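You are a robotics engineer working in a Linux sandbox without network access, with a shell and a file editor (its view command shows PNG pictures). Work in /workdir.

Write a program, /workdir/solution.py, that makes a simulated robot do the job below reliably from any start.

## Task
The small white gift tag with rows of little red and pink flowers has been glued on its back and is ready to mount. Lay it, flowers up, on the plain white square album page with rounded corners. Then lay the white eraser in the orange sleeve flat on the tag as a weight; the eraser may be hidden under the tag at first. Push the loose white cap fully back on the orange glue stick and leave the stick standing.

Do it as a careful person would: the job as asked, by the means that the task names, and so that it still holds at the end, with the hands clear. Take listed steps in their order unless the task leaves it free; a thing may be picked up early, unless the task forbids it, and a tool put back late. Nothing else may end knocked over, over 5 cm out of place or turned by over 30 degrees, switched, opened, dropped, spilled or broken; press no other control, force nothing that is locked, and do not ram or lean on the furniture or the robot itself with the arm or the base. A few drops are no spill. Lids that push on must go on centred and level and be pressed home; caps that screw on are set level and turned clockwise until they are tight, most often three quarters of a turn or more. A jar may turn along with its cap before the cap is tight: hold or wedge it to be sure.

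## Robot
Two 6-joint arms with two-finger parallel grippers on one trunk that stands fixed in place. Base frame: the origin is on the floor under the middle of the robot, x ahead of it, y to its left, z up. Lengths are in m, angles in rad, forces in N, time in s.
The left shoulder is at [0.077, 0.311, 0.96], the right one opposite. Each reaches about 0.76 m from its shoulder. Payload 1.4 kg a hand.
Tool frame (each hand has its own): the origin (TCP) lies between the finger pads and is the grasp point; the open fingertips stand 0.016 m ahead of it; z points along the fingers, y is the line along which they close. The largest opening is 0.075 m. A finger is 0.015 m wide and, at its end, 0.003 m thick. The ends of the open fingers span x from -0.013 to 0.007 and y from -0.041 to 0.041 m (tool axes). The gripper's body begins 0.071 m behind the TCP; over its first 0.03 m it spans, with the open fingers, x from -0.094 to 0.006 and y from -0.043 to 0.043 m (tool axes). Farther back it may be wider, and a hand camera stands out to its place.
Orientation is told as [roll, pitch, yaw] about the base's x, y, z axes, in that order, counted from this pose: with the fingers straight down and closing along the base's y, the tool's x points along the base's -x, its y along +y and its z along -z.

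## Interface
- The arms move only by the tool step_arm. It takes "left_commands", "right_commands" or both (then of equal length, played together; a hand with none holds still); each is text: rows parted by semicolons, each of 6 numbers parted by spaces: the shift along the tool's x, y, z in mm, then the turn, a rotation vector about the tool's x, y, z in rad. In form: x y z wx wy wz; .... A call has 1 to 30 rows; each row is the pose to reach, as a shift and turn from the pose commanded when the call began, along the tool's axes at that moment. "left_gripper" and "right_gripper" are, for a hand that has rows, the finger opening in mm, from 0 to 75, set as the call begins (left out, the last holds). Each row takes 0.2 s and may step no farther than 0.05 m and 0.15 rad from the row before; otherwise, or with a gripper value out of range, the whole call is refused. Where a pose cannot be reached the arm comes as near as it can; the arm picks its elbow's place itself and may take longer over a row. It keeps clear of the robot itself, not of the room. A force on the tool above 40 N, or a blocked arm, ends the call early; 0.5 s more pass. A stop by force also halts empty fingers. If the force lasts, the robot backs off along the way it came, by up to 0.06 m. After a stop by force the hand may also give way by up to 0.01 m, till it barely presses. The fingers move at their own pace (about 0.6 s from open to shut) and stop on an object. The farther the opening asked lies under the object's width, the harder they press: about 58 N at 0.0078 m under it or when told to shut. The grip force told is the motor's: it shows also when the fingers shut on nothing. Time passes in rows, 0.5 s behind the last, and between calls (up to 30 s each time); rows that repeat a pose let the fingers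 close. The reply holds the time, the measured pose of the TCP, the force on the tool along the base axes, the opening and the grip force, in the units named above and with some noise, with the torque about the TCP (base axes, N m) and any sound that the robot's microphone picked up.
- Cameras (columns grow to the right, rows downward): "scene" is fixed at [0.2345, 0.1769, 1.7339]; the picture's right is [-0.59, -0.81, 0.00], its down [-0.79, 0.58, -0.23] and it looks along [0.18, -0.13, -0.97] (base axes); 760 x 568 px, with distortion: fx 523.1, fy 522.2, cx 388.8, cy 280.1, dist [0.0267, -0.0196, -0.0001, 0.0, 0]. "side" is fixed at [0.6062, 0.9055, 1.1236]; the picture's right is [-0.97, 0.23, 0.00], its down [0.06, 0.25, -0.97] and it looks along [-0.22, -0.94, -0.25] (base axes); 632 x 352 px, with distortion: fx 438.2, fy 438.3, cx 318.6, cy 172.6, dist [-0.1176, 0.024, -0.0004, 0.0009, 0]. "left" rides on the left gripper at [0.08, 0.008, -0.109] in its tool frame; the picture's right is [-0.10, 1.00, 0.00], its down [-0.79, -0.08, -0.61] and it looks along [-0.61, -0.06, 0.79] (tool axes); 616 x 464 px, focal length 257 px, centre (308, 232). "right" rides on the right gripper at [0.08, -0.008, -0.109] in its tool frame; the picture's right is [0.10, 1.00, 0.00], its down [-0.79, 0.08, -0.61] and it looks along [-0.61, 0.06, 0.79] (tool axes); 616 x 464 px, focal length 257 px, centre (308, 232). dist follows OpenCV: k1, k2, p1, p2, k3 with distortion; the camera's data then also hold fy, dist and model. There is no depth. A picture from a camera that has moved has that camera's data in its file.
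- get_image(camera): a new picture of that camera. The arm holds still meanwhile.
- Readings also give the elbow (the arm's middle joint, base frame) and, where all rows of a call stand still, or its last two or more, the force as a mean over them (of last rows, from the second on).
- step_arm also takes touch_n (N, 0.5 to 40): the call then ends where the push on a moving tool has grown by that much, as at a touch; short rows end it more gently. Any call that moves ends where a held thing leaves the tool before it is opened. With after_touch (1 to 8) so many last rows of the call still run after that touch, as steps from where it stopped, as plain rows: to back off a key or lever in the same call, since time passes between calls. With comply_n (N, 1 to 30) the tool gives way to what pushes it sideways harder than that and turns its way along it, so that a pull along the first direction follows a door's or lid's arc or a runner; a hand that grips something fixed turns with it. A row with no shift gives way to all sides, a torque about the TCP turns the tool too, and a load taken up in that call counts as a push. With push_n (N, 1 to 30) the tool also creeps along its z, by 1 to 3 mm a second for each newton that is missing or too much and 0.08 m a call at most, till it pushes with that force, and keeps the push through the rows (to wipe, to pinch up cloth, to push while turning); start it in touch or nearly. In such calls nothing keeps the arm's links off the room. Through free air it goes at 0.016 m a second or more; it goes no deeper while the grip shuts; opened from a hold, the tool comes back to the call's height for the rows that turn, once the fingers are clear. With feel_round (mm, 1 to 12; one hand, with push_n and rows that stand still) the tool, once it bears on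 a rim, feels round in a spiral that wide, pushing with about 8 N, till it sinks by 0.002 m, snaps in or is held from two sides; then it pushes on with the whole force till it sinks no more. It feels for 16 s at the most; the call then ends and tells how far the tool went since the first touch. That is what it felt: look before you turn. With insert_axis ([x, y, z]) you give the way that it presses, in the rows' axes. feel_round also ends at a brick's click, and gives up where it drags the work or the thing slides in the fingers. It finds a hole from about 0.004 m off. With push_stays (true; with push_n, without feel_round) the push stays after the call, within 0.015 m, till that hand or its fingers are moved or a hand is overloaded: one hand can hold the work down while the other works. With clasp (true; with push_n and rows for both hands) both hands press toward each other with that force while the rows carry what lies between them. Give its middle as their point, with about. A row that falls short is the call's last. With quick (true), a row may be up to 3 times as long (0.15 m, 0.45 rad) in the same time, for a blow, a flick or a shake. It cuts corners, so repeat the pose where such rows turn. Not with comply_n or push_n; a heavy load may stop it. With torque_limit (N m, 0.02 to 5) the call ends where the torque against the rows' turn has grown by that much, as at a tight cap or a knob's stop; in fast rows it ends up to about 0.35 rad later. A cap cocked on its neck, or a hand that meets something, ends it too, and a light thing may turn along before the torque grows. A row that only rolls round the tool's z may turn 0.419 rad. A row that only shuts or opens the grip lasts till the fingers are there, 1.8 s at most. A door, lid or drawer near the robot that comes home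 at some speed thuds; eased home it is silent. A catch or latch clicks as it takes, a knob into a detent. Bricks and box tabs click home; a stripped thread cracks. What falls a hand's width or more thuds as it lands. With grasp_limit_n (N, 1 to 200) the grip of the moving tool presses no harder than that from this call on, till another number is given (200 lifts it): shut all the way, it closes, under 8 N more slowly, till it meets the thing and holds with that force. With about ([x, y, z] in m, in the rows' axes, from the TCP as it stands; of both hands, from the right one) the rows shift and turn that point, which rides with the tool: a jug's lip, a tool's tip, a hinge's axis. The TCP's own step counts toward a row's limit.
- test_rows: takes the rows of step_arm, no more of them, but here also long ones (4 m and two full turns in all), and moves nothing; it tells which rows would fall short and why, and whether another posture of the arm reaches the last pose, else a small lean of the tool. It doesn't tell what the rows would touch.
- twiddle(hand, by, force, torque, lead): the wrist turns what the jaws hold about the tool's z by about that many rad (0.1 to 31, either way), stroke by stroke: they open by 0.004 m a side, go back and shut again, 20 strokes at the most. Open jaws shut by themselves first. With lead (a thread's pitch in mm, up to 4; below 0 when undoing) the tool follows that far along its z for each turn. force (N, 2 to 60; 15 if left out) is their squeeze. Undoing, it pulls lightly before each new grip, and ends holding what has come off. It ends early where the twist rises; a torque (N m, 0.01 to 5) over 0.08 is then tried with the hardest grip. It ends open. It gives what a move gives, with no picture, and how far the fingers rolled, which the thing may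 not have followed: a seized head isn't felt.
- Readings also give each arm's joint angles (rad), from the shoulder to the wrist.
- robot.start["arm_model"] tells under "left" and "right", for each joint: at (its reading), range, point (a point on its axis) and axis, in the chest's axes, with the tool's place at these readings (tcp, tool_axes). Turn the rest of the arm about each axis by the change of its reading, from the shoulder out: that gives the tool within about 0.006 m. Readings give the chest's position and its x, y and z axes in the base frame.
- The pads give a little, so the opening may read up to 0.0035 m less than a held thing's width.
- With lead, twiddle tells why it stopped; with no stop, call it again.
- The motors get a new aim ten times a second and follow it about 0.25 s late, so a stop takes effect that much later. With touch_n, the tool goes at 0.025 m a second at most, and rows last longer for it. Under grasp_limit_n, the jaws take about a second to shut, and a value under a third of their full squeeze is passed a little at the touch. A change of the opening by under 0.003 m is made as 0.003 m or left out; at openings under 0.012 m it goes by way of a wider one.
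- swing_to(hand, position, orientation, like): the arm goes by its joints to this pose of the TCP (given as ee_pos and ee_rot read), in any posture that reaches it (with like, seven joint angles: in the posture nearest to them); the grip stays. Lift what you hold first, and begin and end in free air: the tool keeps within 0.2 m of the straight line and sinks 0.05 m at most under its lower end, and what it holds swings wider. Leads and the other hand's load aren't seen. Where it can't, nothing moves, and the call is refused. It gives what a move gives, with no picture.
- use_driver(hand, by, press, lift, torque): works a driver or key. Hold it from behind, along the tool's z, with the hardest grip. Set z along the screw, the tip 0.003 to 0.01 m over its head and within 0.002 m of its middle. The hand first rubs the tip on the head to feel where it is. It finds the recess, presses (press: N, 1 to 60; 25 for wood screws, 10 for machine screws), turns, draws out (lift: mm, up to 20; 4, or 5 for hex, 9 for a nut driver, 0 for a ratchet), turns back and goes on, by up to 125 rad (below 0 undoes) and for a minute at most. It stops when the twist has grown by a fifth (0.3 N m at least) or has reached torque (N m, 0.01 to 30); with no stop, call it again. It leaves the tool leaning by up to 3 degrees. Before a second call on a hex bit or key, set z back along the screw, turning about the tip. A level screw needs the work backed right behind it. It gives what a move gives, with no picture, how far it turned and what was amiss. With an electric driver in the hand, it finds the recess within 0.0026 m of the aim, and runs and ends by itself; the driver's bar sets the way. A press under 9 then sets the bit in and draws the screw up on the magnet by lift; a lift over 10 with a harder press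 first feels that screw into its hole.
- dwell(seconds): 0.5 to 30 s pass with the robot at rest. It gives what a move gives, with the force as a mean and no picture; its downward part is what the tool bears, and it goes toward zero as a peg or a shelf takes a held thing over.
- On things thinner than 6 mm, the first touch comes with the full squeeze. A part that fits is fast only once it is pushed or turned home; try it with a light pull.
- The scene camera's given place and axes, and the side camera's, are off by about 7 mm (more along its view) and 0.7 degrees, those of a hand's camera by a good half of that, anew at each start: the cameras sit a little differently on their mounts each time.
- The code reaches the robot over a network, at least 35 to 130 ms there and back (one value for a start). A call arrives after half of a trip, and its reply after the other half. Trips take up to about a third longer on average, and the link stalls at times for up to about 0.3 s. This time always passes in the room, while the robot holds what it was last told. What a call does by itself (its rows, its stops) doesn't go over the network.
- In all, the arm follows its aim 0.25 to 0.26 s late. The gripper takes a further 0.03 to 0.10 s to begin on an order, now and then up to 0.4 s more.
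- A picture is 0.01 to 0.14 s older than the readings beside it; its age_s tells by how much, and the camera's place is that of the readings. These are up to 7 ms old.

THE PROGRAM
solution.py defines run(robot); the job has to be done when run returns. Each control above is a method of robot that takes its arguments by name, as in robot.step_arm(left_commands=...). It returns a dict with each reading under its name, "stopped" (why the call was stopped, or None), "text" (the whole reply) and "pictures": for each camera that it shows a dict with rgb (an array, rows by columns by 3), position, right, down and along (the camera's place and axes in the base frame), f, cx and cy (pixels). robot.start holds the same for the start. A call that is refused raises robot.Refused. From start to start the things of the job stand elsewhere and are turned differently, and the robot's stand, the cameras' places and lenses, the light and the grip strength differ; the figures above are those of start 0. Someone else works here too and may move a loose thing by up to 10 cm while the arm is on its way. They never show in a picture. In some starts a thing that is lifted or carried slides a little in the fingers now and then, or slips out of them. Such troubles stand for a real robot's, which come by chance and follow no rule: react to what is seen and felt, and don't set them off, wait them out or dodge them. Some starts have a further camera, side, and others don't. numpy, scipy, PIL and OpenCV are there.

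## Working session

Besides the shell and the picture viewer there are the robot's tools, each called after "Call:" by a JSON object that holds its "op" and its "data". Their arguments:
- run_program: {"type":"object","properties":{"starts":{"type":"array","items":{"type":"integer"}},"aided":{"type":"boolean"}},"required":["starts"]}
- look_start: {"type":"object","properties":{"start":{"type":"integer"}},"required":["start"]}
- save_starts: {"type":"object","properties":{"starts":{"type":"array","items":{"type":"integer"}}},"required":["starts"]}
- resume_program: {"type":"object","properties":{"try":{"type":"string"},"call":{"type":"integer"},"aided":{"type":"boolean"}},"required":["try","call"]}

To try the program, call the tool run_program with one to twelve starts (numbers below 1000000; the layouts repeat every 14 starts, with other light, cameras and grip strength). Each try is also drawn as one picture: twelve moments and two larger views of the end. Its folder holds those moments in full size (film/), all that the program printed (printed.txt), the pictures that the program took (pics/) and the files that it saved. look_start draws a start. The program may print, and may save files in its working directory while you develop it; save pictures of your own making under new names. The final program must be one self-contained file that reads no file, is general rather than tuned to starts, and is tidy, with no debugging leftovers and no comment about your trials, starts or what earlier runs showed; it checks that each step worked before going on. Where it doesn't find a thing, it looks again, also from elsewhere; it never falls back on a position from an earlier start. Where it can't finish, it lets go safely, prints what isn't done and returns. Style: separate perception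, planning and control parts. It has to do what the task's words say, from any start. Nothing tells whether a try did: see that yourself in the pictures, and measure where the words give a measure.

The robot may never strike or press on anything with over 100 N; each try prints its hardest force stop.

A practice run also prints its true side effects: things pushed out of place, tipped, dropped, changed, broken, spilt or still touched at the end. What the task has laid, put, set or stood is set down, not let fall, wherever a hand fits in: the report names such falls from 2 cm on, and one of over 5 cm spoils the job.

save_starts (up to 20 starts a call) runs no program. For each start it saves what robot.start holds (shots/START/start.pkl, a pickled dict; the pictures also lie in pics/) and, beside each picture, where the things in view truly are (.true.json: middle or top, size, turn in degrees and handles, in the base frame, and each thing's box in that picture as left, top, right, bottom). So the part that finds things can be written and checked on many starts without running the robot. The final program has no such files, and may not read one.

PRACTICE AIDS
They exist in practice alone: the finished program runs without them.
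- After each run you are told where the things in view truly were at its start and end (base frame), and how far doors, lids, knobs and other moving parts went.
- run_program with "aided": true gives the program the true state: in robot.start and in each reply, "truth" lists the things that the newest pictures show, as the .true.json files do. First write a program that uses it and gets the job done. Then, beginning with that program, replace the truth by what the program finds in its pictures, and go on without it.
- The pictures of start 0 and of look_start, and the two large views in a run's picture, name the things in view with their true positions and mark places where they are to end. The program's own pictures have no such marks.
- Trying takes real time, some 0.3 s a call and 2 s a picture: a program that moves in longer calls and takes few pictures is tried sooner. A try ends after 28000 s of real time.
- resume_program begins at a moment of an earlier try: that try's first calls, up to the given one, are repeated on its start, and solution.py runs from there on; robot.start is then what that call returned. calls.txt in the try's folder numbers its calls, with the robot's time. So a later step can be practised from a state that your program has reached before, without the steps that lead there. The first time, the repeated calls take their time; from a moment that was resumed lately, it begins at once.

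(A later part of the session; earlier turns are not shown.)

```bash
cd /workdir && cat src/30_finding.py src/40_kinematics.py
```

```text
# ======================================================================================
# Perception: finding the things
# ======================================================================================

WORK_AREA = np.array([[0.26, -0.52], [0.80, 0.48]])    # what the arms can reach of the table


class TopView:
    """A level plane as a camera shows it, on a grid whose columns run along x and rows along y."""

    def __init__(self, view, height, area=WORK_AREA, step=1.5 * MM):
        self.corner, self.step, self.height = area[0], step, height
        x, y = np.meshgrid(*(np.arange(low, high, step) for low, high in area.T))
        places = np.stack([x, y, np.full_like(x, height)], -1)
        pixels = view.project(places).astype(np.float32)
        self.valid = view.shows(pixels) & (apply(inverse(view.pose), places)[..., 2] > 0.03)
        self.rgb = cv2.remap(view.smooth, pixels[..., 0], pixels[..., 1], cv2.INTER_LINEAR)

    def patches(self, mask, gap=3):
        """Pose and size of the smallest rectangle round each patch; x is its short way."""
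        disc = cv2.getStructuringElement(cv2.MORPH_ELLIPSE, (gap, gap))
        mask = cv2.morphologyEx(np.uint8(mask & self.valid), cv2.MORPH_CLOSE, disc)
        found = []
        for contour in cv2.findContours(mask, cv2.RETR_EXTERNAL, cv2.CHAIN_APPROX_SIMPLE)[0]:
            middle, size, angle = cv2.minAreaRect(contour)
            pose = flat_pose([*(self.corner + np.array(middle) * self.step), self.height],
                             (angle + 90 * (size[0] > size[1])) * DEG)
            found.append((pose, (np.sort(size) + 1) * self.step))
        return found


class Patches:
    """The white and the orange patches on the table, as first hints of where things are."""

    def __init__(self, view):
        top = TopView(view, TABLE)
        self.table = np.median(top.rgb[top.valid], axis=0) + 1 if top.valid.any() else np.ones(3)
        shade = top.rgb / self.table
        self.white = top.patches(shade[..., 2] > 1.3)
        self.orange = top.patches(is_orange(shade) & (shade[..., 0] > 0.8))


def is_orange(shade):
    """Shades are colours divided by the table's colour."""
    return shade[..., 0] > 1.55 * shade[..., 2]


def is_white(shade):
    return (shade[..., 2] > 1.1) & ~is_orange(shade)


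def redness(rgb):
    return (rgb[..., 0] - rgb[..., 1]) / (rgb[..., 0] + rgb[..., 1] + 1)


def grid(xs, ys, height=0.0):
    """Points over a level rectangle, from measures in mm."""
    return MM * np.array([[x, y, height] for x in np.arange(*xs, 1.5) for y in np.arange(*ys, 1.5)])


class Kind:
    """How one of the job's things is recognised.

    Its origin rests at the given height. A fit counts from the given quality on. Only an outline
    that tells its own tilt well may level a hand's camera.
    """

    def __init__(self, name, shape, height, quality, levels):
        self.name, self.shape, self.height = name, shape, height
        self.quality, self.levels = quality, levels

    def doubt(self, view):
        tilt = view.lean_doubt if self.levels else 0.5 * DEG
        return np.array([0.012, 0.012, view.rise_doubt, tilt, tilt, 10 * DEG])

    def grounded(self, view, pose, above=0.0):
        """The thing upright at its height, such that its part this far up shows where pose does."""
        place = view.on_level(view.project(pose[:3, 3]), self.height + above)[0]
        return flat_pose(place - above * UP, yaw_of(pose))

    def variants(self, pose):
        """The poses that are hard to tell from this one."""
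        return [pose]


class CardKind(Kind):
    def __init__(self, name, shape, height, quality, flowered):
        super().__init__(name, shape, height, quality, levels=True)
        self.size, self.flowered = np.sort(np.ptp(shape.corners, axis=0)[:2]), flowered

    def hints(self, view):
        return [self.grounded(view, pose) for pose, size in view.patches.white
                if np.all(np.abs(size / self.size - 1) < 0.3)]

    guesses = hints

    def variants(self, pose):
        return [pose, pose @ flat_pose([0, 0, 0], np.pi if self.flowered else np.pi / 2)]

    def looks_right(self, view, pose):
        if not self.flowered:
            return True
        colours = view.colours(apply(pose, grid((-20, 20), (-27, 27))))
        return (len(colours) > 50 and is_white(colours / view.patches.table).mean() > 0.6
                and np.ptp(np.percentile(redness(colours), [20, 90])) > 0.022)


class EraserKind(Kind):
    def __init__(self, shape, height):
        super().__init__("eraser", shape, height, 0.5, levels=False)

    def hints(self, view):
        return [self.grounded(view, pose, 10 * MM) for pose, size in view.patches.orange
                if 15 * MM < size[0] < 50 * MM and 28 * MM < size[1] < 65 * MM]

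    def guesses(self, view):
        return [pose @ flat_pose(-10 * MM * heading(yaw), yaw)
                for pose in self.hints(view) for yaw in np.arange(4) * np.pi / 2]

    def looks_right(self, view, pose):
        sleeve, rubber = (view.colours(apply(pose, grid(xs, (-7, 8), 12))) / view.patches.table
                          for xs in ((-5, 26), (-28, -12)))
        return (min(len(sleeve), len(rubber)) > 10 and is_orange(sleeve).mean() > 0.5
                and is_orange(rubber).mean() < 0.3 and is_white(rubber).mean() > 0.5)


class RoundKind(Kind):
    """A round thing on its foot, white at the height `white`, with or without the orange body."""

    def __init__(self, name, shape, quality, white, orange):
        super().__init__(name, shape, TABLE, quality, levels=orange)
        self.white, self.orange = white, orange

    def doubt(self, view):
        return np.r_[super().doubt(view)[:5], 1e-3]

    def hints(self, view):
        return [flat_pose(self.grounded(view, pose, self.white)[:3, 3])
                for pose, size in view.patches.white if 12 * MM < size[0] < 65 * MM and size[1] < 0.16]

    def guesses(self, view):
        for hint in self.hints(view):
            distance = np.linalg.norm(hint[:3, 3] - view.pose[:3, 3])
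            yield from search_outline(view, self.shape, hint, int(0.012 * view.focal[0] / distance), 2)

    def looks_right(self, view, pose):
        toward = bearing(apply(inverse(pose), view.pose[:3, 3]))
        heights = range(14, 58, 3) if self.orange else range(4, 32, 2)
        wall = [12.8 * heading(toward + angle) + height * UP
                for angle in np.linspace(-0.9, 0.9, 7) for height in heights]
        shade = view.colours(apply(pose, MM * np.array(wall))) / view.patches.table
        return len(shade) > 10 and (is_orange(shade) if self.orange else is_white(shade)).mean() > 0.4


PAGE_TOP = TABLE + 0.4 * MM
TAG_KIND = CardKind("floral tag", TAG, TABLE + 12.4 * MM, 0.8, flowered=True)
PAGE_KIND = CardKind("album page", PAGE, PAGE_TOP, 0.85, flowered=False)
ERASER_KIND = EraserKind(ERASER, TABLE)
WEIGHT_KIND = EraserKind(SLEEVE, PAGE_TOP + 0.4 * MM)    # on white paper only the sleeve stands out
CAP_KIND = RoundKind("cap", CAP, 0.7, 22 * MM, orange=False)
STICK_KIND = RoundKind("glue stick", STICK, 0.5, 71 * MM, orange=True)
CAPPED_KIND = RoundKind("capped glue stick", CAPPED_STICK, 0.5, 85 * MM, orange=True)


def best_fit(view, kind, guesses, least_visible):
    """The best of the fits from these guesses that look like the thing, or None."""
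    fits = [fit_outline(view, kind.shape, guess, kind.doubt(view), prior=kind.grounded(view, guess))
            for guess in guesses]
    say("    fits", kind.name, [(round(float(f.quality), 2), round(float(f.visible), 2), int(kind.looks_right(view, f.pose))) for f in sorted(fits, key=lambda f: -f.quality)[:3]])  # DEV
    fits = [fit for fit in fits if fit.quality > kind.quality and fit.visible > least_visible
            and abs(fit.position[2] - kind.height) < 0.035 and kind.looks_right(view, fit.pose)]
    return max(fits, key=lambda fit: fit.quality, default=None)


def locate_near(view, kind, expected, radius):
    """The thing's sighting within radius pixels of where it is expected, or None."""
    return best_fit(view, kind, [expected] + search_outline(view, kind.shape, expected, radius, 2), 0.3)


def locate(view, kind, expected=None):
    """The thing's sighting, sought round the expected pose and then in the whole picture."""
    def best(guesses):
        return best_fit(view, kind, [pose for guess in guesses for pose in kind.variants(guess)], 0.6)

    near = expected is not None and best([expected] + search_outline(view, kind.shape, expected, 45, 2))
    return near or best(kind.guesses(view))


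def confirm(view, kind, expected):
    """The sighting of a thing that is still where it was, though shaded or half hidden, or None."""
    fit = fit_outline(view, kind.shape, expected, kind.doubt(view))
    say("    confirm %.2f" % fit.quality, fit.visible, (fit.position - expected[:3, 3]) / MM)  # DEV
    in_place = np.linalg.norm(fit.position - expected[:3, 3]) < 8 * MM
    return fit if in_place and fit.quality > 0.65 * kind.quality and fit.visible > 0.3 else None


def locate_flowers(view, page, yaw):
    """The pose of the tag that lies on or by the page, turned about so, told by its flowers, or None."""
    top = TopView(view, page[2, 3], page[:2, 3] + np.array([[-0.075], [0.075]]), 0.7 * MM)
    paper = np.median(view.colours(apply(page, grid((-36, 36), (-34, 34)))), axis=0)
    if not np.isfinite(paper).all():
        return None
    light = ndimage.binary_fill_holes(top.rgb[..., 0] > 0.5 * (paper + view.patches.table)[0])
    petals = ndimage.binary_erosion(light, iterations=2) & (redness(top.rgb) > redness(paper) + 0.035)
    petals = ndimage.binary_opening(petals, np.ones((2, 2)))
    beds = [(pose, size) for pose, size in top.patches(petals, gap=25) if size[0] > 20 * MM]
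    say("    flowers", [(size / MM).round() for pose, size in beds])  # DEV
    for pose, size in beds:
        if 30 * MM < size[0] < 56 * MM < size[1] < 76 * MM:
            yaw += wrapped(yaw_of(pose) - yaw, np.pi)
            return flat_pose(pose[:3, 3] + FLOWERS_OFF_CENTRE * heading(yaw), yaw)
    return None


def locate_held(view, shape, tool, held):
    """The pose in the tool frame of a thing between the pads; it changes only if the thing has slid."""
    expected = tool @ held
    axes = axes_from(expected[:3, 3] - view.pose[:3, 3], tool[:3, 1])
    doubt = np.array([3 * MM, 0.7 * MM, 0.3 * MM, 0.7 * DEG, 2 * DEG, 0.7 * DEG])
    in_place = fit_outline(view, shape, expected, doubt / 100, (2,), axes=axes)
    fits = [fit_outline(view, shape, guess, doubt, (4, 3, 2, 2), expected, axes)
            for guess in [expected] + search_outline(view, shape, expected, 20, 2)]
    best = max(fits, key=lambda fit: fit.quality)
    say("    held %.2f" % in_place.quality, [round(float(f.quality), 2) for f in fits], step_between(held, inverse(tool) @ best.pose) * np.repeat([1e3, 57.3], 3))  # DEV
    return inverse(tool) @ best.pose if best.quality > max(0.45, in_place.quality + 0.15) else held


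def card_shows(view, tool):
    """Whether a card stands out of the shut fingers; the camera sees it edge on, as a light line."""
    line = view.project(apply(tool, MM * np.array([[x, 0, 35] for x in range(12, 32, 2)])))
    across = np.arange(-22, 22.5, 0.5)[:, None, None] * np.array([1.0, 0.0])
    profile = sample(view.tone("red"), line + across)[..., 0].mean(1)
    ridge = profile[14:-14] / np.maximum(profile[:-28], profile[28:])
    say("    ridge %.2f" % ridge.max())  # DEV
    return ridge.max() > 1.15


def locate_neck(view, cap, foot):
    """The stick under the cap that sits on it, as the pose of its neck's top, or None.

    A neck that reaches into the cap looks much like one that stands out from under it, so both are tried.
    """
    upright = make_pose(cap[:3, 3], axes_from(cap[:3, 3] - foot, np.cross(UP, cap[:3, 3] - view.pose[:3, 3])))
    inside = [((0, 0, depth), (0.7, 0.7, 5)) for depth in range(-12, 15, 3)]
    on_rim = [((ahead, 0, 0), (3, 1.5, 0.5)) for ahead in (-6, -3, 3, 6, 9)]
    fits = [fit_outline(view, BODY_FROM_NECK, upright @ make_pose(MM * np.array(place)),
                        np.r_[MM * np.array(doubt), 3 * DEG, 3 * DEG, 1e-3], axes=upright[:3, :3])
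            for place, doubt in inside + on_rim]
    best = max(fits, key=lambda fit: fit.quality)
    say("    neck", [round(float(f.quality), 2) for f in fits])  # DEV
    return best.pose if best.quality > 0.45 else None


def is_capped(view, stick):
    """Whether the stick that stands about here looks more like a capped than like an open one."""
    capped, opened = (max(fit_outline(view, kind.shape, guess, kind.doubt(view)).quality
                          for guess in [stick] + search_outline(view, kind.shape, stick, 20, 2))
                      for kind in (CAPPED_KIND, STICK_KIND))
    res("  capped %.2f open %.2f" % (capped, opened))  # DEV
    return capped > opened

# ======================================================================================
# Planning: the arm's kinematics
# ======================================================================================

class Kinematics:
    """Forward and inverse kinematics of one arm over its six moving joints."""

    def __init__(self, start, side):
        model = start["arm_model"][side]
        limits = np.array(model["range"])
        self.moving = limits[:, 1] > limits[:, 0]
        self.low, self.high = limits[self.moving].T
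        self.rest = np.array(model["at"])[self.moving]
        chest = make_pose(start["chest position"], np.array(start["chest axes"]).T)
        self.points = apply(chest, np.array(model["point"])[self.moving])
        self.axes = unit(np.array(model["axis"])[self.moving] @ chest[:3, :3].T)
        tool_axes = Rotation.from_matrix(np.array(model["tool_axes"]).T).as_matrix()
        self.tool = chest @ make_pose(model["tcp"], tool_axes)
        self.base = self.points[0]

    def chain(self, joints):
        """The tool's pose, and a point and the axis of each joint."""
        motion, points, axes = np.eye(4), [], []
        for point, axis, angle in zip(self.points, self.axes, joints - self.rest):
            points.append(apply(motion, point))
            axes.append(motion[:3, :3] @ axis)
            rotation = turn(axis * angle)
            motion = motion @ make_pose(point - rotation @ point, rotation)
        return motion @ self.tool, np.array(points), np.array(axes)

    def forward(self, joints):
        return self.chain(joints)[0]

    def jacobian(self, joints, point=(0, 0, 0)):
        tool, points, axes = self.chain(joints)
        return tool, np.c_[np.cross(axes, apply(tool, point) - points), axes].T

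    def solve(self, goal, near):
        """The joint angles near the given ones that come closest to the goal, and their miss."""
        joints, weights = np.array(near, float), np.array([1, 1, 1, 0.3, 0.3, 0.3])
        for _ in range(40):
            tool, jacobian = self.jacobian(joints)
            miss, jacobian = step_between(tool, goal) * weights, jacobian * weights[:, None]
            step = np.linalg.solve(jacobian.T @ jacobian + 1e-4 * np.eye(6), jacobian.T @ miss)
            step *= min(1.0, 0.4 / max(np.abs(step).max(), 1e-9))
            moved = np.clip(joints + step, self.low, self.high)
            if np.abs(moved - joints).max() < 2e-5:
                break
            joints = moved
        return joints, np.linalg.norm(miss)

    def margin(self, joints):
        """How far the joints are from their limits and the elbow from being stretched out."""
        return min((joints - self.low).min(), (self.high - joints).min(), (joints[2] - 0.45) / 2)

    def posture(self, goal):
        """The usual posture for a pose and its margin, which is negative out of reach."""
        seed = np.array([bearing(goal[:3, 3] - self.base) * self.axes[0, 2], 0.6, 1.5, 0.4, np.pi / 2, 0])
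        tool, _, axes = self.chain(seed)
        seed[5] = np.clip(step_between(tool, goal)[3:] @ axes[5], -1.9, 1.9)
        joints, miss = self.solve(goal, seed)
        return joints, self.margin(joints) if miss < 0.5 * MM else -miss

    def corrected(self, offsets, shift):
        """The same arm with these offsets added to its joints' readings, and shifted as a whole."""
        other = copy(self)
        other.rest, other.points, other.tool = self.rest - offsets, self.points + shift, shifted(self.tool, shift)
        return other


class Calibration:
    """A Kalman filter for an arm's reading errors: an offset for each joint, and a shift.

    The offsets are large at the wrist only, and in the start posture the tool is nearly in place.
    """

    DOUBT = np.r_[np.array([0.4, 0.4, 0.4, 3, 3, 3]) * DEG, 20 * MM, 20 * MM, 20 * MM]
    DRIFT = np.r_[np.array([0.05, 0.1, 0.1, 0.3, 0.3, 0.3]) * DEG, 0, 0, 1 * MM]

    def __init__(self, motors):
        self.motors = self.kinematics = motors
        self.errors, self.covariance = np.zeros(9), np.diag(self.DOUBT ** 2)
        self.update(self.sensitivity(motors.rest)[:3], np.zeros(3), np.full(3, 2 * MM))

    def sensitivity(self, joints, point=(0, 0, 0)):
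        """How the errors shift and turn a point that rides with the tool."""
        return np.c_[self.kinematics.jacobian(joints, point)[1], np.eye(6, 3)]

    def update(self, rows, misses, noise):
        spread = self.covariance @ rows.T
        gain = spread @ np.linalg.inv(rows @ spread + np.diag(noise ** 2))
        self.errors += gain @ misses
        self.covariance += np.diag(self.DRIFT ** 2) - gain @ spread.T
        self.kinematics = self.motors.corrected(self.errors[:6], self.errors[6:])

    def level_by(self, joints, seen, height, tilt_too):
        """Learns from a thing that is known to stand upright at this height; gives its pose anew."""
        relative = inverse(self.kinematics.forward(joints)) @ seen
        misses = np.r_[height - seen[2, 3], np.cross(seen[:3, 2], UP)[:2]]
        noise = np.r_[0.1 * MM, [0.25 * DEG if tilt_too else 90 * DEG] * 2]
        self.update(self.sensitivity(joints, relative[:3, 3])[2:5], misses, noise)
        say("    level miss %.1f" % (misses[0] / MM), misses[1:] / DEG, "errors", (self.errors / np.repeat([DEG, MM], [6, 3])).round(1))  # DEV
        return self.kinematics.forward(joints) @ relative

    def doubts(self, joints):
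        """How far the tool's tilt and its height may be off."""
        rows = self.sensitivity(joints)
        spread = np.sqrt(np.diag(rows @ self.covariance @ rows.T))
        return spread[3:5].max() + 0.6 * DEG, spread[2] + 1.5 * MM
```

```bash
cd /workdir && cat src/50_planning.py src/60_control.py
```

```text
# ======================================================================================
# Planning: hand poses, and the choice between them
# ======================================================================================

SAFE_HEIGHT = TABLE + 0.14    # the tool passes over everything in the work area
TAG_OPENING = 14 * MM
TAG_AHEAD = 42 * MM           # how far the held tag stands out of the fingertips
CAP_OPENING = 42 * MM
HOOK_TILT = 22                # degrees that the cap leans while it is hooked over the neck


class Attitude:
    """How a hand is turned: where its fingers head, how steeply they dip, and its roll."""

    def __init__(self, yaw, dip, roll=0.0):
        self.yaw, self.dip, self.ahead = yaw, dip, heading(yaw)
        along = np.cos(dip) * self.ahead - np.sin(dip) * UP
        self.rotation = turn(along * roll) @ axes_from(along, heading(yaw + np.pi / 2))

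    def at(self, place, ahead, up, point=(0, 0, 0)):
        """The tool pose with its point this many mm ahead of the place and above the table."""
        target = np.r_[place[:2], TABLE] + MM * (ahead * self.ahead + up * UP)
        return make_pose(target - self.rotation @ point, self.rotation)


class Pinch(Attitude):
    """One finger above the other, to hold a card by its faces."""

    def __init__(self, yaw, dip):
        super().__init__(yaw, dip, np.pi / 2)

    def tip_at(self, place, ahead, up, opening=TAG_OPENING):
        """The same for the inner edge of the lower fingertip."""
        return self.at(place, ahead, up, (0, -opening / 2, FINGERTIP))

    def laying(self, page, lift=0.0):
        """The held tag's far edge is this many mm over its place on the page."""
        return shifted(self.lowering(page, self.dip, 0), lift * MM * UP)

    def lowering(self, page, slope, opening):
        """The tag slopes by this angle from the fingertip down to its far edge, which is in place."""
        ahead, up = 25 - TAG_AHEAD / MM * np.cos(slope), 1 + TAG_AHEAD / MM * np.sin(slope)
        return self.tip_at(page[:3, 3], ahead, up, opening)


def filled(corners):
    """The corners of a convex part and points between them."""
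    shares = np.linspace(0, 1, 6)[:, None]
    return np.vstack([first + shares * (second - first) for first, second in combinations(corners, 2)])


HAND_BODY = MM * np.vstack([filled(np.array(list(product(*spans)), float)) for spans in (
    ((7, -94), (-50, 50), (-68, -120)), ((0, -90), (-40, 40), (-120, -220)),
    ((0, 92), (-18, 18), (-100, -122)))])


CAMERA = MM * np.array([80, 0, -109])


def gap(points, obstacles):
    """The points' least distance from standing things, each given by its foot and its height."""
    return min((np.maximum(np.hypot(*(points - foot)[:, :2].T) - 14 * MM, points[:, 2] - TABLE - height).min()
                for foot, height in obstacles), default=1.0)


def clearance(poses, opening, obstacles):
    """How far the hand keeps from the obstacles and from the table."""
    fingers = np.vstack([filled(hull) for hull in Fingers(opening).hulls[:4]])
    body = np.vstack([apply(pose, HAND_BODY) for pose in poses])
    points = np.vstack([body] + [apply(pose, fingers) for pose in poses])
    return min(gap(points, obstacles), 3 * (body[:, 2].min() - TABLE))


def between(start, end, count):
    return [nudged(start, step_between(start, end) * (k + 1) / count) for k in range(count)]


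class Planner:
    """Chooses for one arm the attitudes that it reaches with room to spare, clear of obstacles."""

    def __init__(self, kinematics, obstacles):
        self.kinematics, self.obstacles = kinematics, obstacles

    def outward(self, pose):
        return bearing(pose[:3, 3] - self.kinematics.base)

    def comfort(self, poses, opening, passed=()):
        """1 where all is well with room to spare, below 0 where the poses can't be taken."""
        margin = min(self.kinematics.posture(pose)[1] for pose in poses)
        return min(1, margin / 0.15, clearance([*poses, *passed], opening, self.obstacles) / 0.02)

    @staticmethod
    def best(options, comfort, what):
        """Of the options, each (drawback, choice), the one with the most comfort for its drawback."""
        top_score, top_choice = -np.inf, None
        for drawback, choice in sorted(options, key=lambda option: option[0]):
            if 1 - drawback <= top_score:
                break
            ease = comfort(choice)
            if ease > 0 and ease - drawback > top_score:
                top_score, top_choice = ease - drawback, choice
        if top_choice is None:
            raise Trouble(f"the arm finds no way to {what}")
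        say("  plan", what, "score %.2f" % top_score, [(round(a.yaw / DEG), round(a.dip / DEG)) for a in np.atleast_1d(top_choice)])  # DEV
        return top_choice

    def looking(self, place):
        """A pose at the safe height from which the hand's camera sees the place and what lies round it."""
        poses = [Attitude(self.outward(place), dip * DEG).at(place[:3, 3], -back, (SAFE_HEIGHT - TABLE) / MM)
                 for dip, back in ((66, 40), (58, 65), (50, 100), (42, 150), (36, 200))]
        return next((pose for pose in poses if self.kinematics.posture(pose)[1] > 0.05), poses[-1])

    def tag_pick(self, tag):
        """The lower finger goes under a long edge of the tag."""
        options = [((dip - 31) / 30 + abs(skew) / 60, Pinch(yaw_of(tag) + side + skew * DEG, dip * DEG))
                   for side in (0, np.pi) for dip in (31, 35, 40, 45) for skew in (0, -15, 15)]
        return self.best(options, lambda pinch: self.comfort(
            [pinch.tip_at(tag[:3, 3], -36, 4), pinch.tip_at(tag[:3, 3], -15, 45)], TAG_OPENING), "take the tag")

    def tag_lay(self, page, start):
        """The tag is to lie square with the page."""
        yaws = [(yaw_of(page) + side * np.pi / 2 + skew * DEG, abs(skew))
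                for side in range(4) for skew in (0, -10, 10, -20, 20, -32, 32, 45)]
        options = [(skew / 70 + (dip - 31) / 60 + abs(wrapped(yaw - self.outward(page))) / 5, Pinch(yaw, dip * DEG))
                   for yaw, skew in yaws for dip in (31, 40, 50) if np.cos(yaw - self.outward(page)) > 0.3]
        return self.best(options, lambda pinch: self.comfort(
            [pinch.laying(page, 30), pinch.laying(page), pinch.tip_at(page[:3, 3], -45, 10)],
            TAG_OPENING, between(start, pinch.laying(page, 30), 4)), "lay the tag")

    def facing(self, yaw, pose):
        """Of the two ways along a line, the one that leads away from the shoulder."""
        return self.outward(pose) + wrapped(yaw - self.outward(pose), np.pi)

    def eraser_lays(self, tag, dip):
        return [(abs(skew) / 90, Attitude(self.facing(yaw_of(tag), tag) + skew * DEG, dip))
                for skew in (0, -12, 12, -24, 24, -45, 45)]

    def eraser_comfort(self, attitude, place):
        return self.comfort([attitude.at(place[:3, 3], 0, up) for up in (17, 55)], 75 * MM)

    def eraser_pick(self, eraser, tag):
        """It is taken by its ends, with a dip at which it can be laid along the tag, too."""
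        yaw = self.facing(yaw_of(eraser) + np.pi / 2, eraser)
        options = [(abs(dip - 62) / 80 + drawback, (Attitude(yaw, dip * DEG), laying))
                   for dip in (82, 72, 62, 55, 48, 42, 37) for drawback, laying in self.eraser_lays(tag, dip * DEG)]
        return self.best(options, lambda pair: min(map(self.eraser_comfort, pair, (eraser, tag))),
                         "move the eraser")[0]

    def eraser_lay(self, tag, dip):
        return self.best(self.eraser_lays(tag, dip), lambda laying: self.eraser_comfort(laying, tag), "lay the eraser")

    def capping_comfort(self, stick, dip):
        return self.kinematics.posture(Attitude(self.outward(stick), dip).at(stick[:3, 3], 0, 136))[1] / 0.12

    def cap_pick(self, cap, stick):
        """It is taken in the camera's sight, with a dip at which it can be held over the stick, too."""
        def comfort(taking):
            poses = [taking.at(cap[:3, 3], 0, up) for up in (28, 70)]
            sight = np.vstack([np.linspace(apply(pose, CAMERA), cap[:3, 3] + height * UP, 16)
                               for pose in poses for height in (0, CAP_HEIGHT)])
            return min(gap(sight, self.obstacles) / 0.012 - 0.5, self.comfort(poses, CAP_OPENING),
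                       self.capping_comfort(stick, taking.dip))

        options = [(max((66 - dip) / 60, (dip - 66) / 30) + abs(skew) / 150,
                    Attitude(self.outward(cap) + skew * DEG, dip * DEG))
                   for dip in (82, 74, 66, 62, 58, 54, 50, 45, 40) for skew in range(-108, 109, 12)]
        return self.best(options, comfort, "move the cap")

# ======================================================================================
# Control
# ======================================================================================

JOINT_STIFFNESS = np.array([80.0, 80.0, 80.0, 10.0, 10.0, 10.0])    # N m per rad


def snap(robot, camera):
    reply = robot.get_image(camera=camera)
    note_truth(reply)  # DEV
    return reply["pictures"][camera]


class Arm:
    """One arm with its gripper and camera. It leads each joint by that joint's friction."""

    def __init__(self, robot, side):
        self.robot, self.side = robot, side
        self.motors = Kinematics(robot.start, side)    # the arm as its readings tell it
        self.calibration = Calibration(self.motors)
        self.sounds = ""
        self.load = None      # the pose of what the fingers hold, in the tool frame
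        self.source = None    # the tool's pose where it took that
        self.read(robot.start)
        self.aim = self.reading
        picture = robot.start["pictures"][side]
        self.mount = fit_mount(picture, inverse(self.reading) @ camera_pose(picture), self.opening)

    def read(self, reply):
        def reading(name):
            return np.array(reply[f"{self.side}_{name}"], float)

        rotation = Rotation.from_euler("xyz", reading("ee_rot")).as_matrix() @ FINGERS_DOWN
        self.reading = make_pose(reading("ee_pos"), rotation)
        self.joints = self.motors.solve(self.reading, reading("joint angles")[self.motors.moving])[0]
        self.opening, self.parked = float(reading("width")), False
        self.sounds += str(reply.get("heard", ""))
        self.force = reading("force")  # DEV
        record(self, reply)  # DEV
        if reply["stopped"]:
            self.aim = self.reading
            raise Trouble(f"the {self.side} arm was stopped ({reply['stopped']})")

    @property
    def kinematics(self):
        """The arm as it really is, as far as the camera has shown."""
        return self.calibration.kinematics

    @property
    def pose(self):
        return self.kinematics.forward(self.joints)

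    def look(self):
        """A view from the hand's camera with the fingers left out."""
        picture = snap(self.robot, self.side)
        view = View(picture, self.pose @ self.mount, *self.calibration.doubts(self.joints))
        keep(view, picture, self)  # DEV
        for hull in Fingers(self.opening).hulls:
            view.hide(apply(self.pose, hull), 2)
        return view

    def friction(self):
        """How far each joint trails its aim; the shoulder's share grows with its load."""
        wrist = self.kinematics.chain(self.joints)[1][3]
        reach = level_distance(wrist, self.kinematics.base)
        return np.array([2.5, 4 + 27 * reach, 6.0, 4.0, 4.5, 4.5]) * 1e-3

    def play(self, poses, opening=None, **options):
        """Commands these poses, one to a row."""
        path, last = [], self.aim
        for pose in poses:
            step = step_between(last, pose)
            parts = int(max(np.linalg.norm(step[:3]) / 0.045, np.linalg.norm(step[3:]) / 0.14)) + 1
            path += between(last, pose, parts)
            last = pose
        if opening is not None:
            options[f"{self.side}_gripper"] = float(np.clip(opening / MM, 0, 75))
        for first in range(0, len(path), 30):
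            rows = [step_between(np.eye(4), inverse(self.aim) @ pose) for pose in path[first:first + 30]]
            text = "; ".join("%.3f %.3f %.3f %.6f %.6f %.6f" % (*row[:3] / MM, *row[3:]) for row in rows)
            reply = self.robot.step_arm(**{f"{self.side}_commands": text}, **options)
            self.aim = path[first + len(rows) - 1]
            self.read(reply)

    def follow(self, poses, hold=0, **options):
        """Leads the tool through these poses."""
        friction, joints, aims = self.friction(), self.joints, []
        lead = np.zeros(6)
        for pose in poses:
            following = self.kinematics.solve(pose, joints)[0]
            lead = np.clip(lead + (following - joints) / 0.002 * friction, -friction, friction)
            joints = following
            aims.append(self.motors.forward(joints + lead))
        self.play(aims + aims[-1:] * hold, **options)

    def move(self, *goals, pace=0.012, **options):
        """Goes straight from goal to goal, by pace metres a row."""
        path = [self.pose]
        for goal in goals:
            step = step_between(path[-1], goal)
            rows = int(max(np.linalg.norm(step[:3]) / pace, np.linalg.norm(step[3:]) / 0.08)) + 1
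            path += between(path[-1], goal, rows)
        self.follow(path[1:], **options)

    def settle(self, goal, tolerance, point=(0, 0, 0), tries=6):
        """Corrects until the tool's point lies within the tolerance (level, upward) of the goal."""
        for _ in range(tries):
            before = apply(self.pose, point)
            miss = apply(goal, point) - before
            if np.hypot(*miss[:2]) <= tolerance[0] and abs(miss[2]) <= tolerance[1]:
                return
            self.move(goal, pace=0.005)
            if np.linalg.norm(miss) > 3 * MM and np.linalg.norm(apply(self.pose, point) - before) < 0.5 * MM:
                goal = shifted(goal, 1.5 * MM * UP)    # it rests on something
                self.move(shifted(goal, 2 * MM * UP), pace=0.005)
                res("  rests")  # DEV
        if np.linalg.norm(apply(goal, point) - apply(self.pose, point)) > 6 * MM:
            raise Trouble(f"the {self.side} hand does not get to its place")

    def press(self, poses, point, force):
        """Takes these poses while it pushes straight down through the tool's point, by leading the
        soft joints beyond them."""
        joints, goals = self.joints, []
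        for pose in poses:
            joints = self.kinematics.solve(pose, joints)[0]
            torques = self.kinematics.jacobian(joints, point)[1][:3].T @ (-force * UP)
            goals.append(joints + torques / JOINT_STIFFNESS + self.friction() * [0, 0.8, 0.4, 0, 0, 0])
        start = self.motors.solve(self.aim, self.joints)[0]
        ramp = [start + (goals[0] - start) * share for share in (0.25, 0.5, 0.75)]
        self.play([self.motors.forward(aim) for aim in ramp + goals + goals[-1:]])

    def grip(self, opening, rows=2, **options):
        self.play([self.aim] * rows, opening, **options)

    def swing(self, pose):
        """Goes through free air by the joints; afterwards the commanded pose is known exactly."""
        joints = self.kinematics.posture(pose)[0]
        goal = self.motors.forward(joints)
        like = np.zeros(len(self.motors.moving))
        like[self.motors.moving] = joints
        angles = Rotation.from_matrix(goal[:3, :3] @ FINGERS_DOWN).as_euler("xyz")
        reply = self.robot.swing_to(hand=self.side, position=goal[:3, 3].tolist(),
                                    orientation=angles.tolist(), like=like.tolist())
        self.aim = goal
        self.read(reply)
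        self.play([goal])    # lets the arm come to rest

    def climb(self):
        """Rises to the safe height, drawing back where the arm's reach asks for it."""
        if self.pose[2, 3] < SAFE_HEIGHT - 0.02:
            self.move(self.aloft(self.pose))

    def aloft(self, pose):
        raised = shifted(pose, max(0, SAFE_HEIGHT - pose[2, 3]) * UP)
        inward = unit((self.kinematics.base - pose[:3, 3]) * [1, 1, 0])
        options = [shifted(raised, back * inward) for back in (0, 0.02, 0.04, 0.07)]
        return next((option for option in options if self.kinematics.posture(option)[1] > 0), raised)

    def travel(self, pose):
        """Goes to a pose by way of the safe height."""
        self.climb()
        self.swing(self.aloft(pose))
        if pose[2, 3] < SAFE_HEIGHT - 0.01:
            self.move(pose, hold=1)

    def park(self):
        """Takes the hand out of the other arm's and the scene camera's way."""
        if not self.parked:
            self.climb()
            self.swing(make_pose([0.27, 0.47 if self.side == "left" else -0.47, 1.0], FINGERS_DOWN))
            self.parked = True
```

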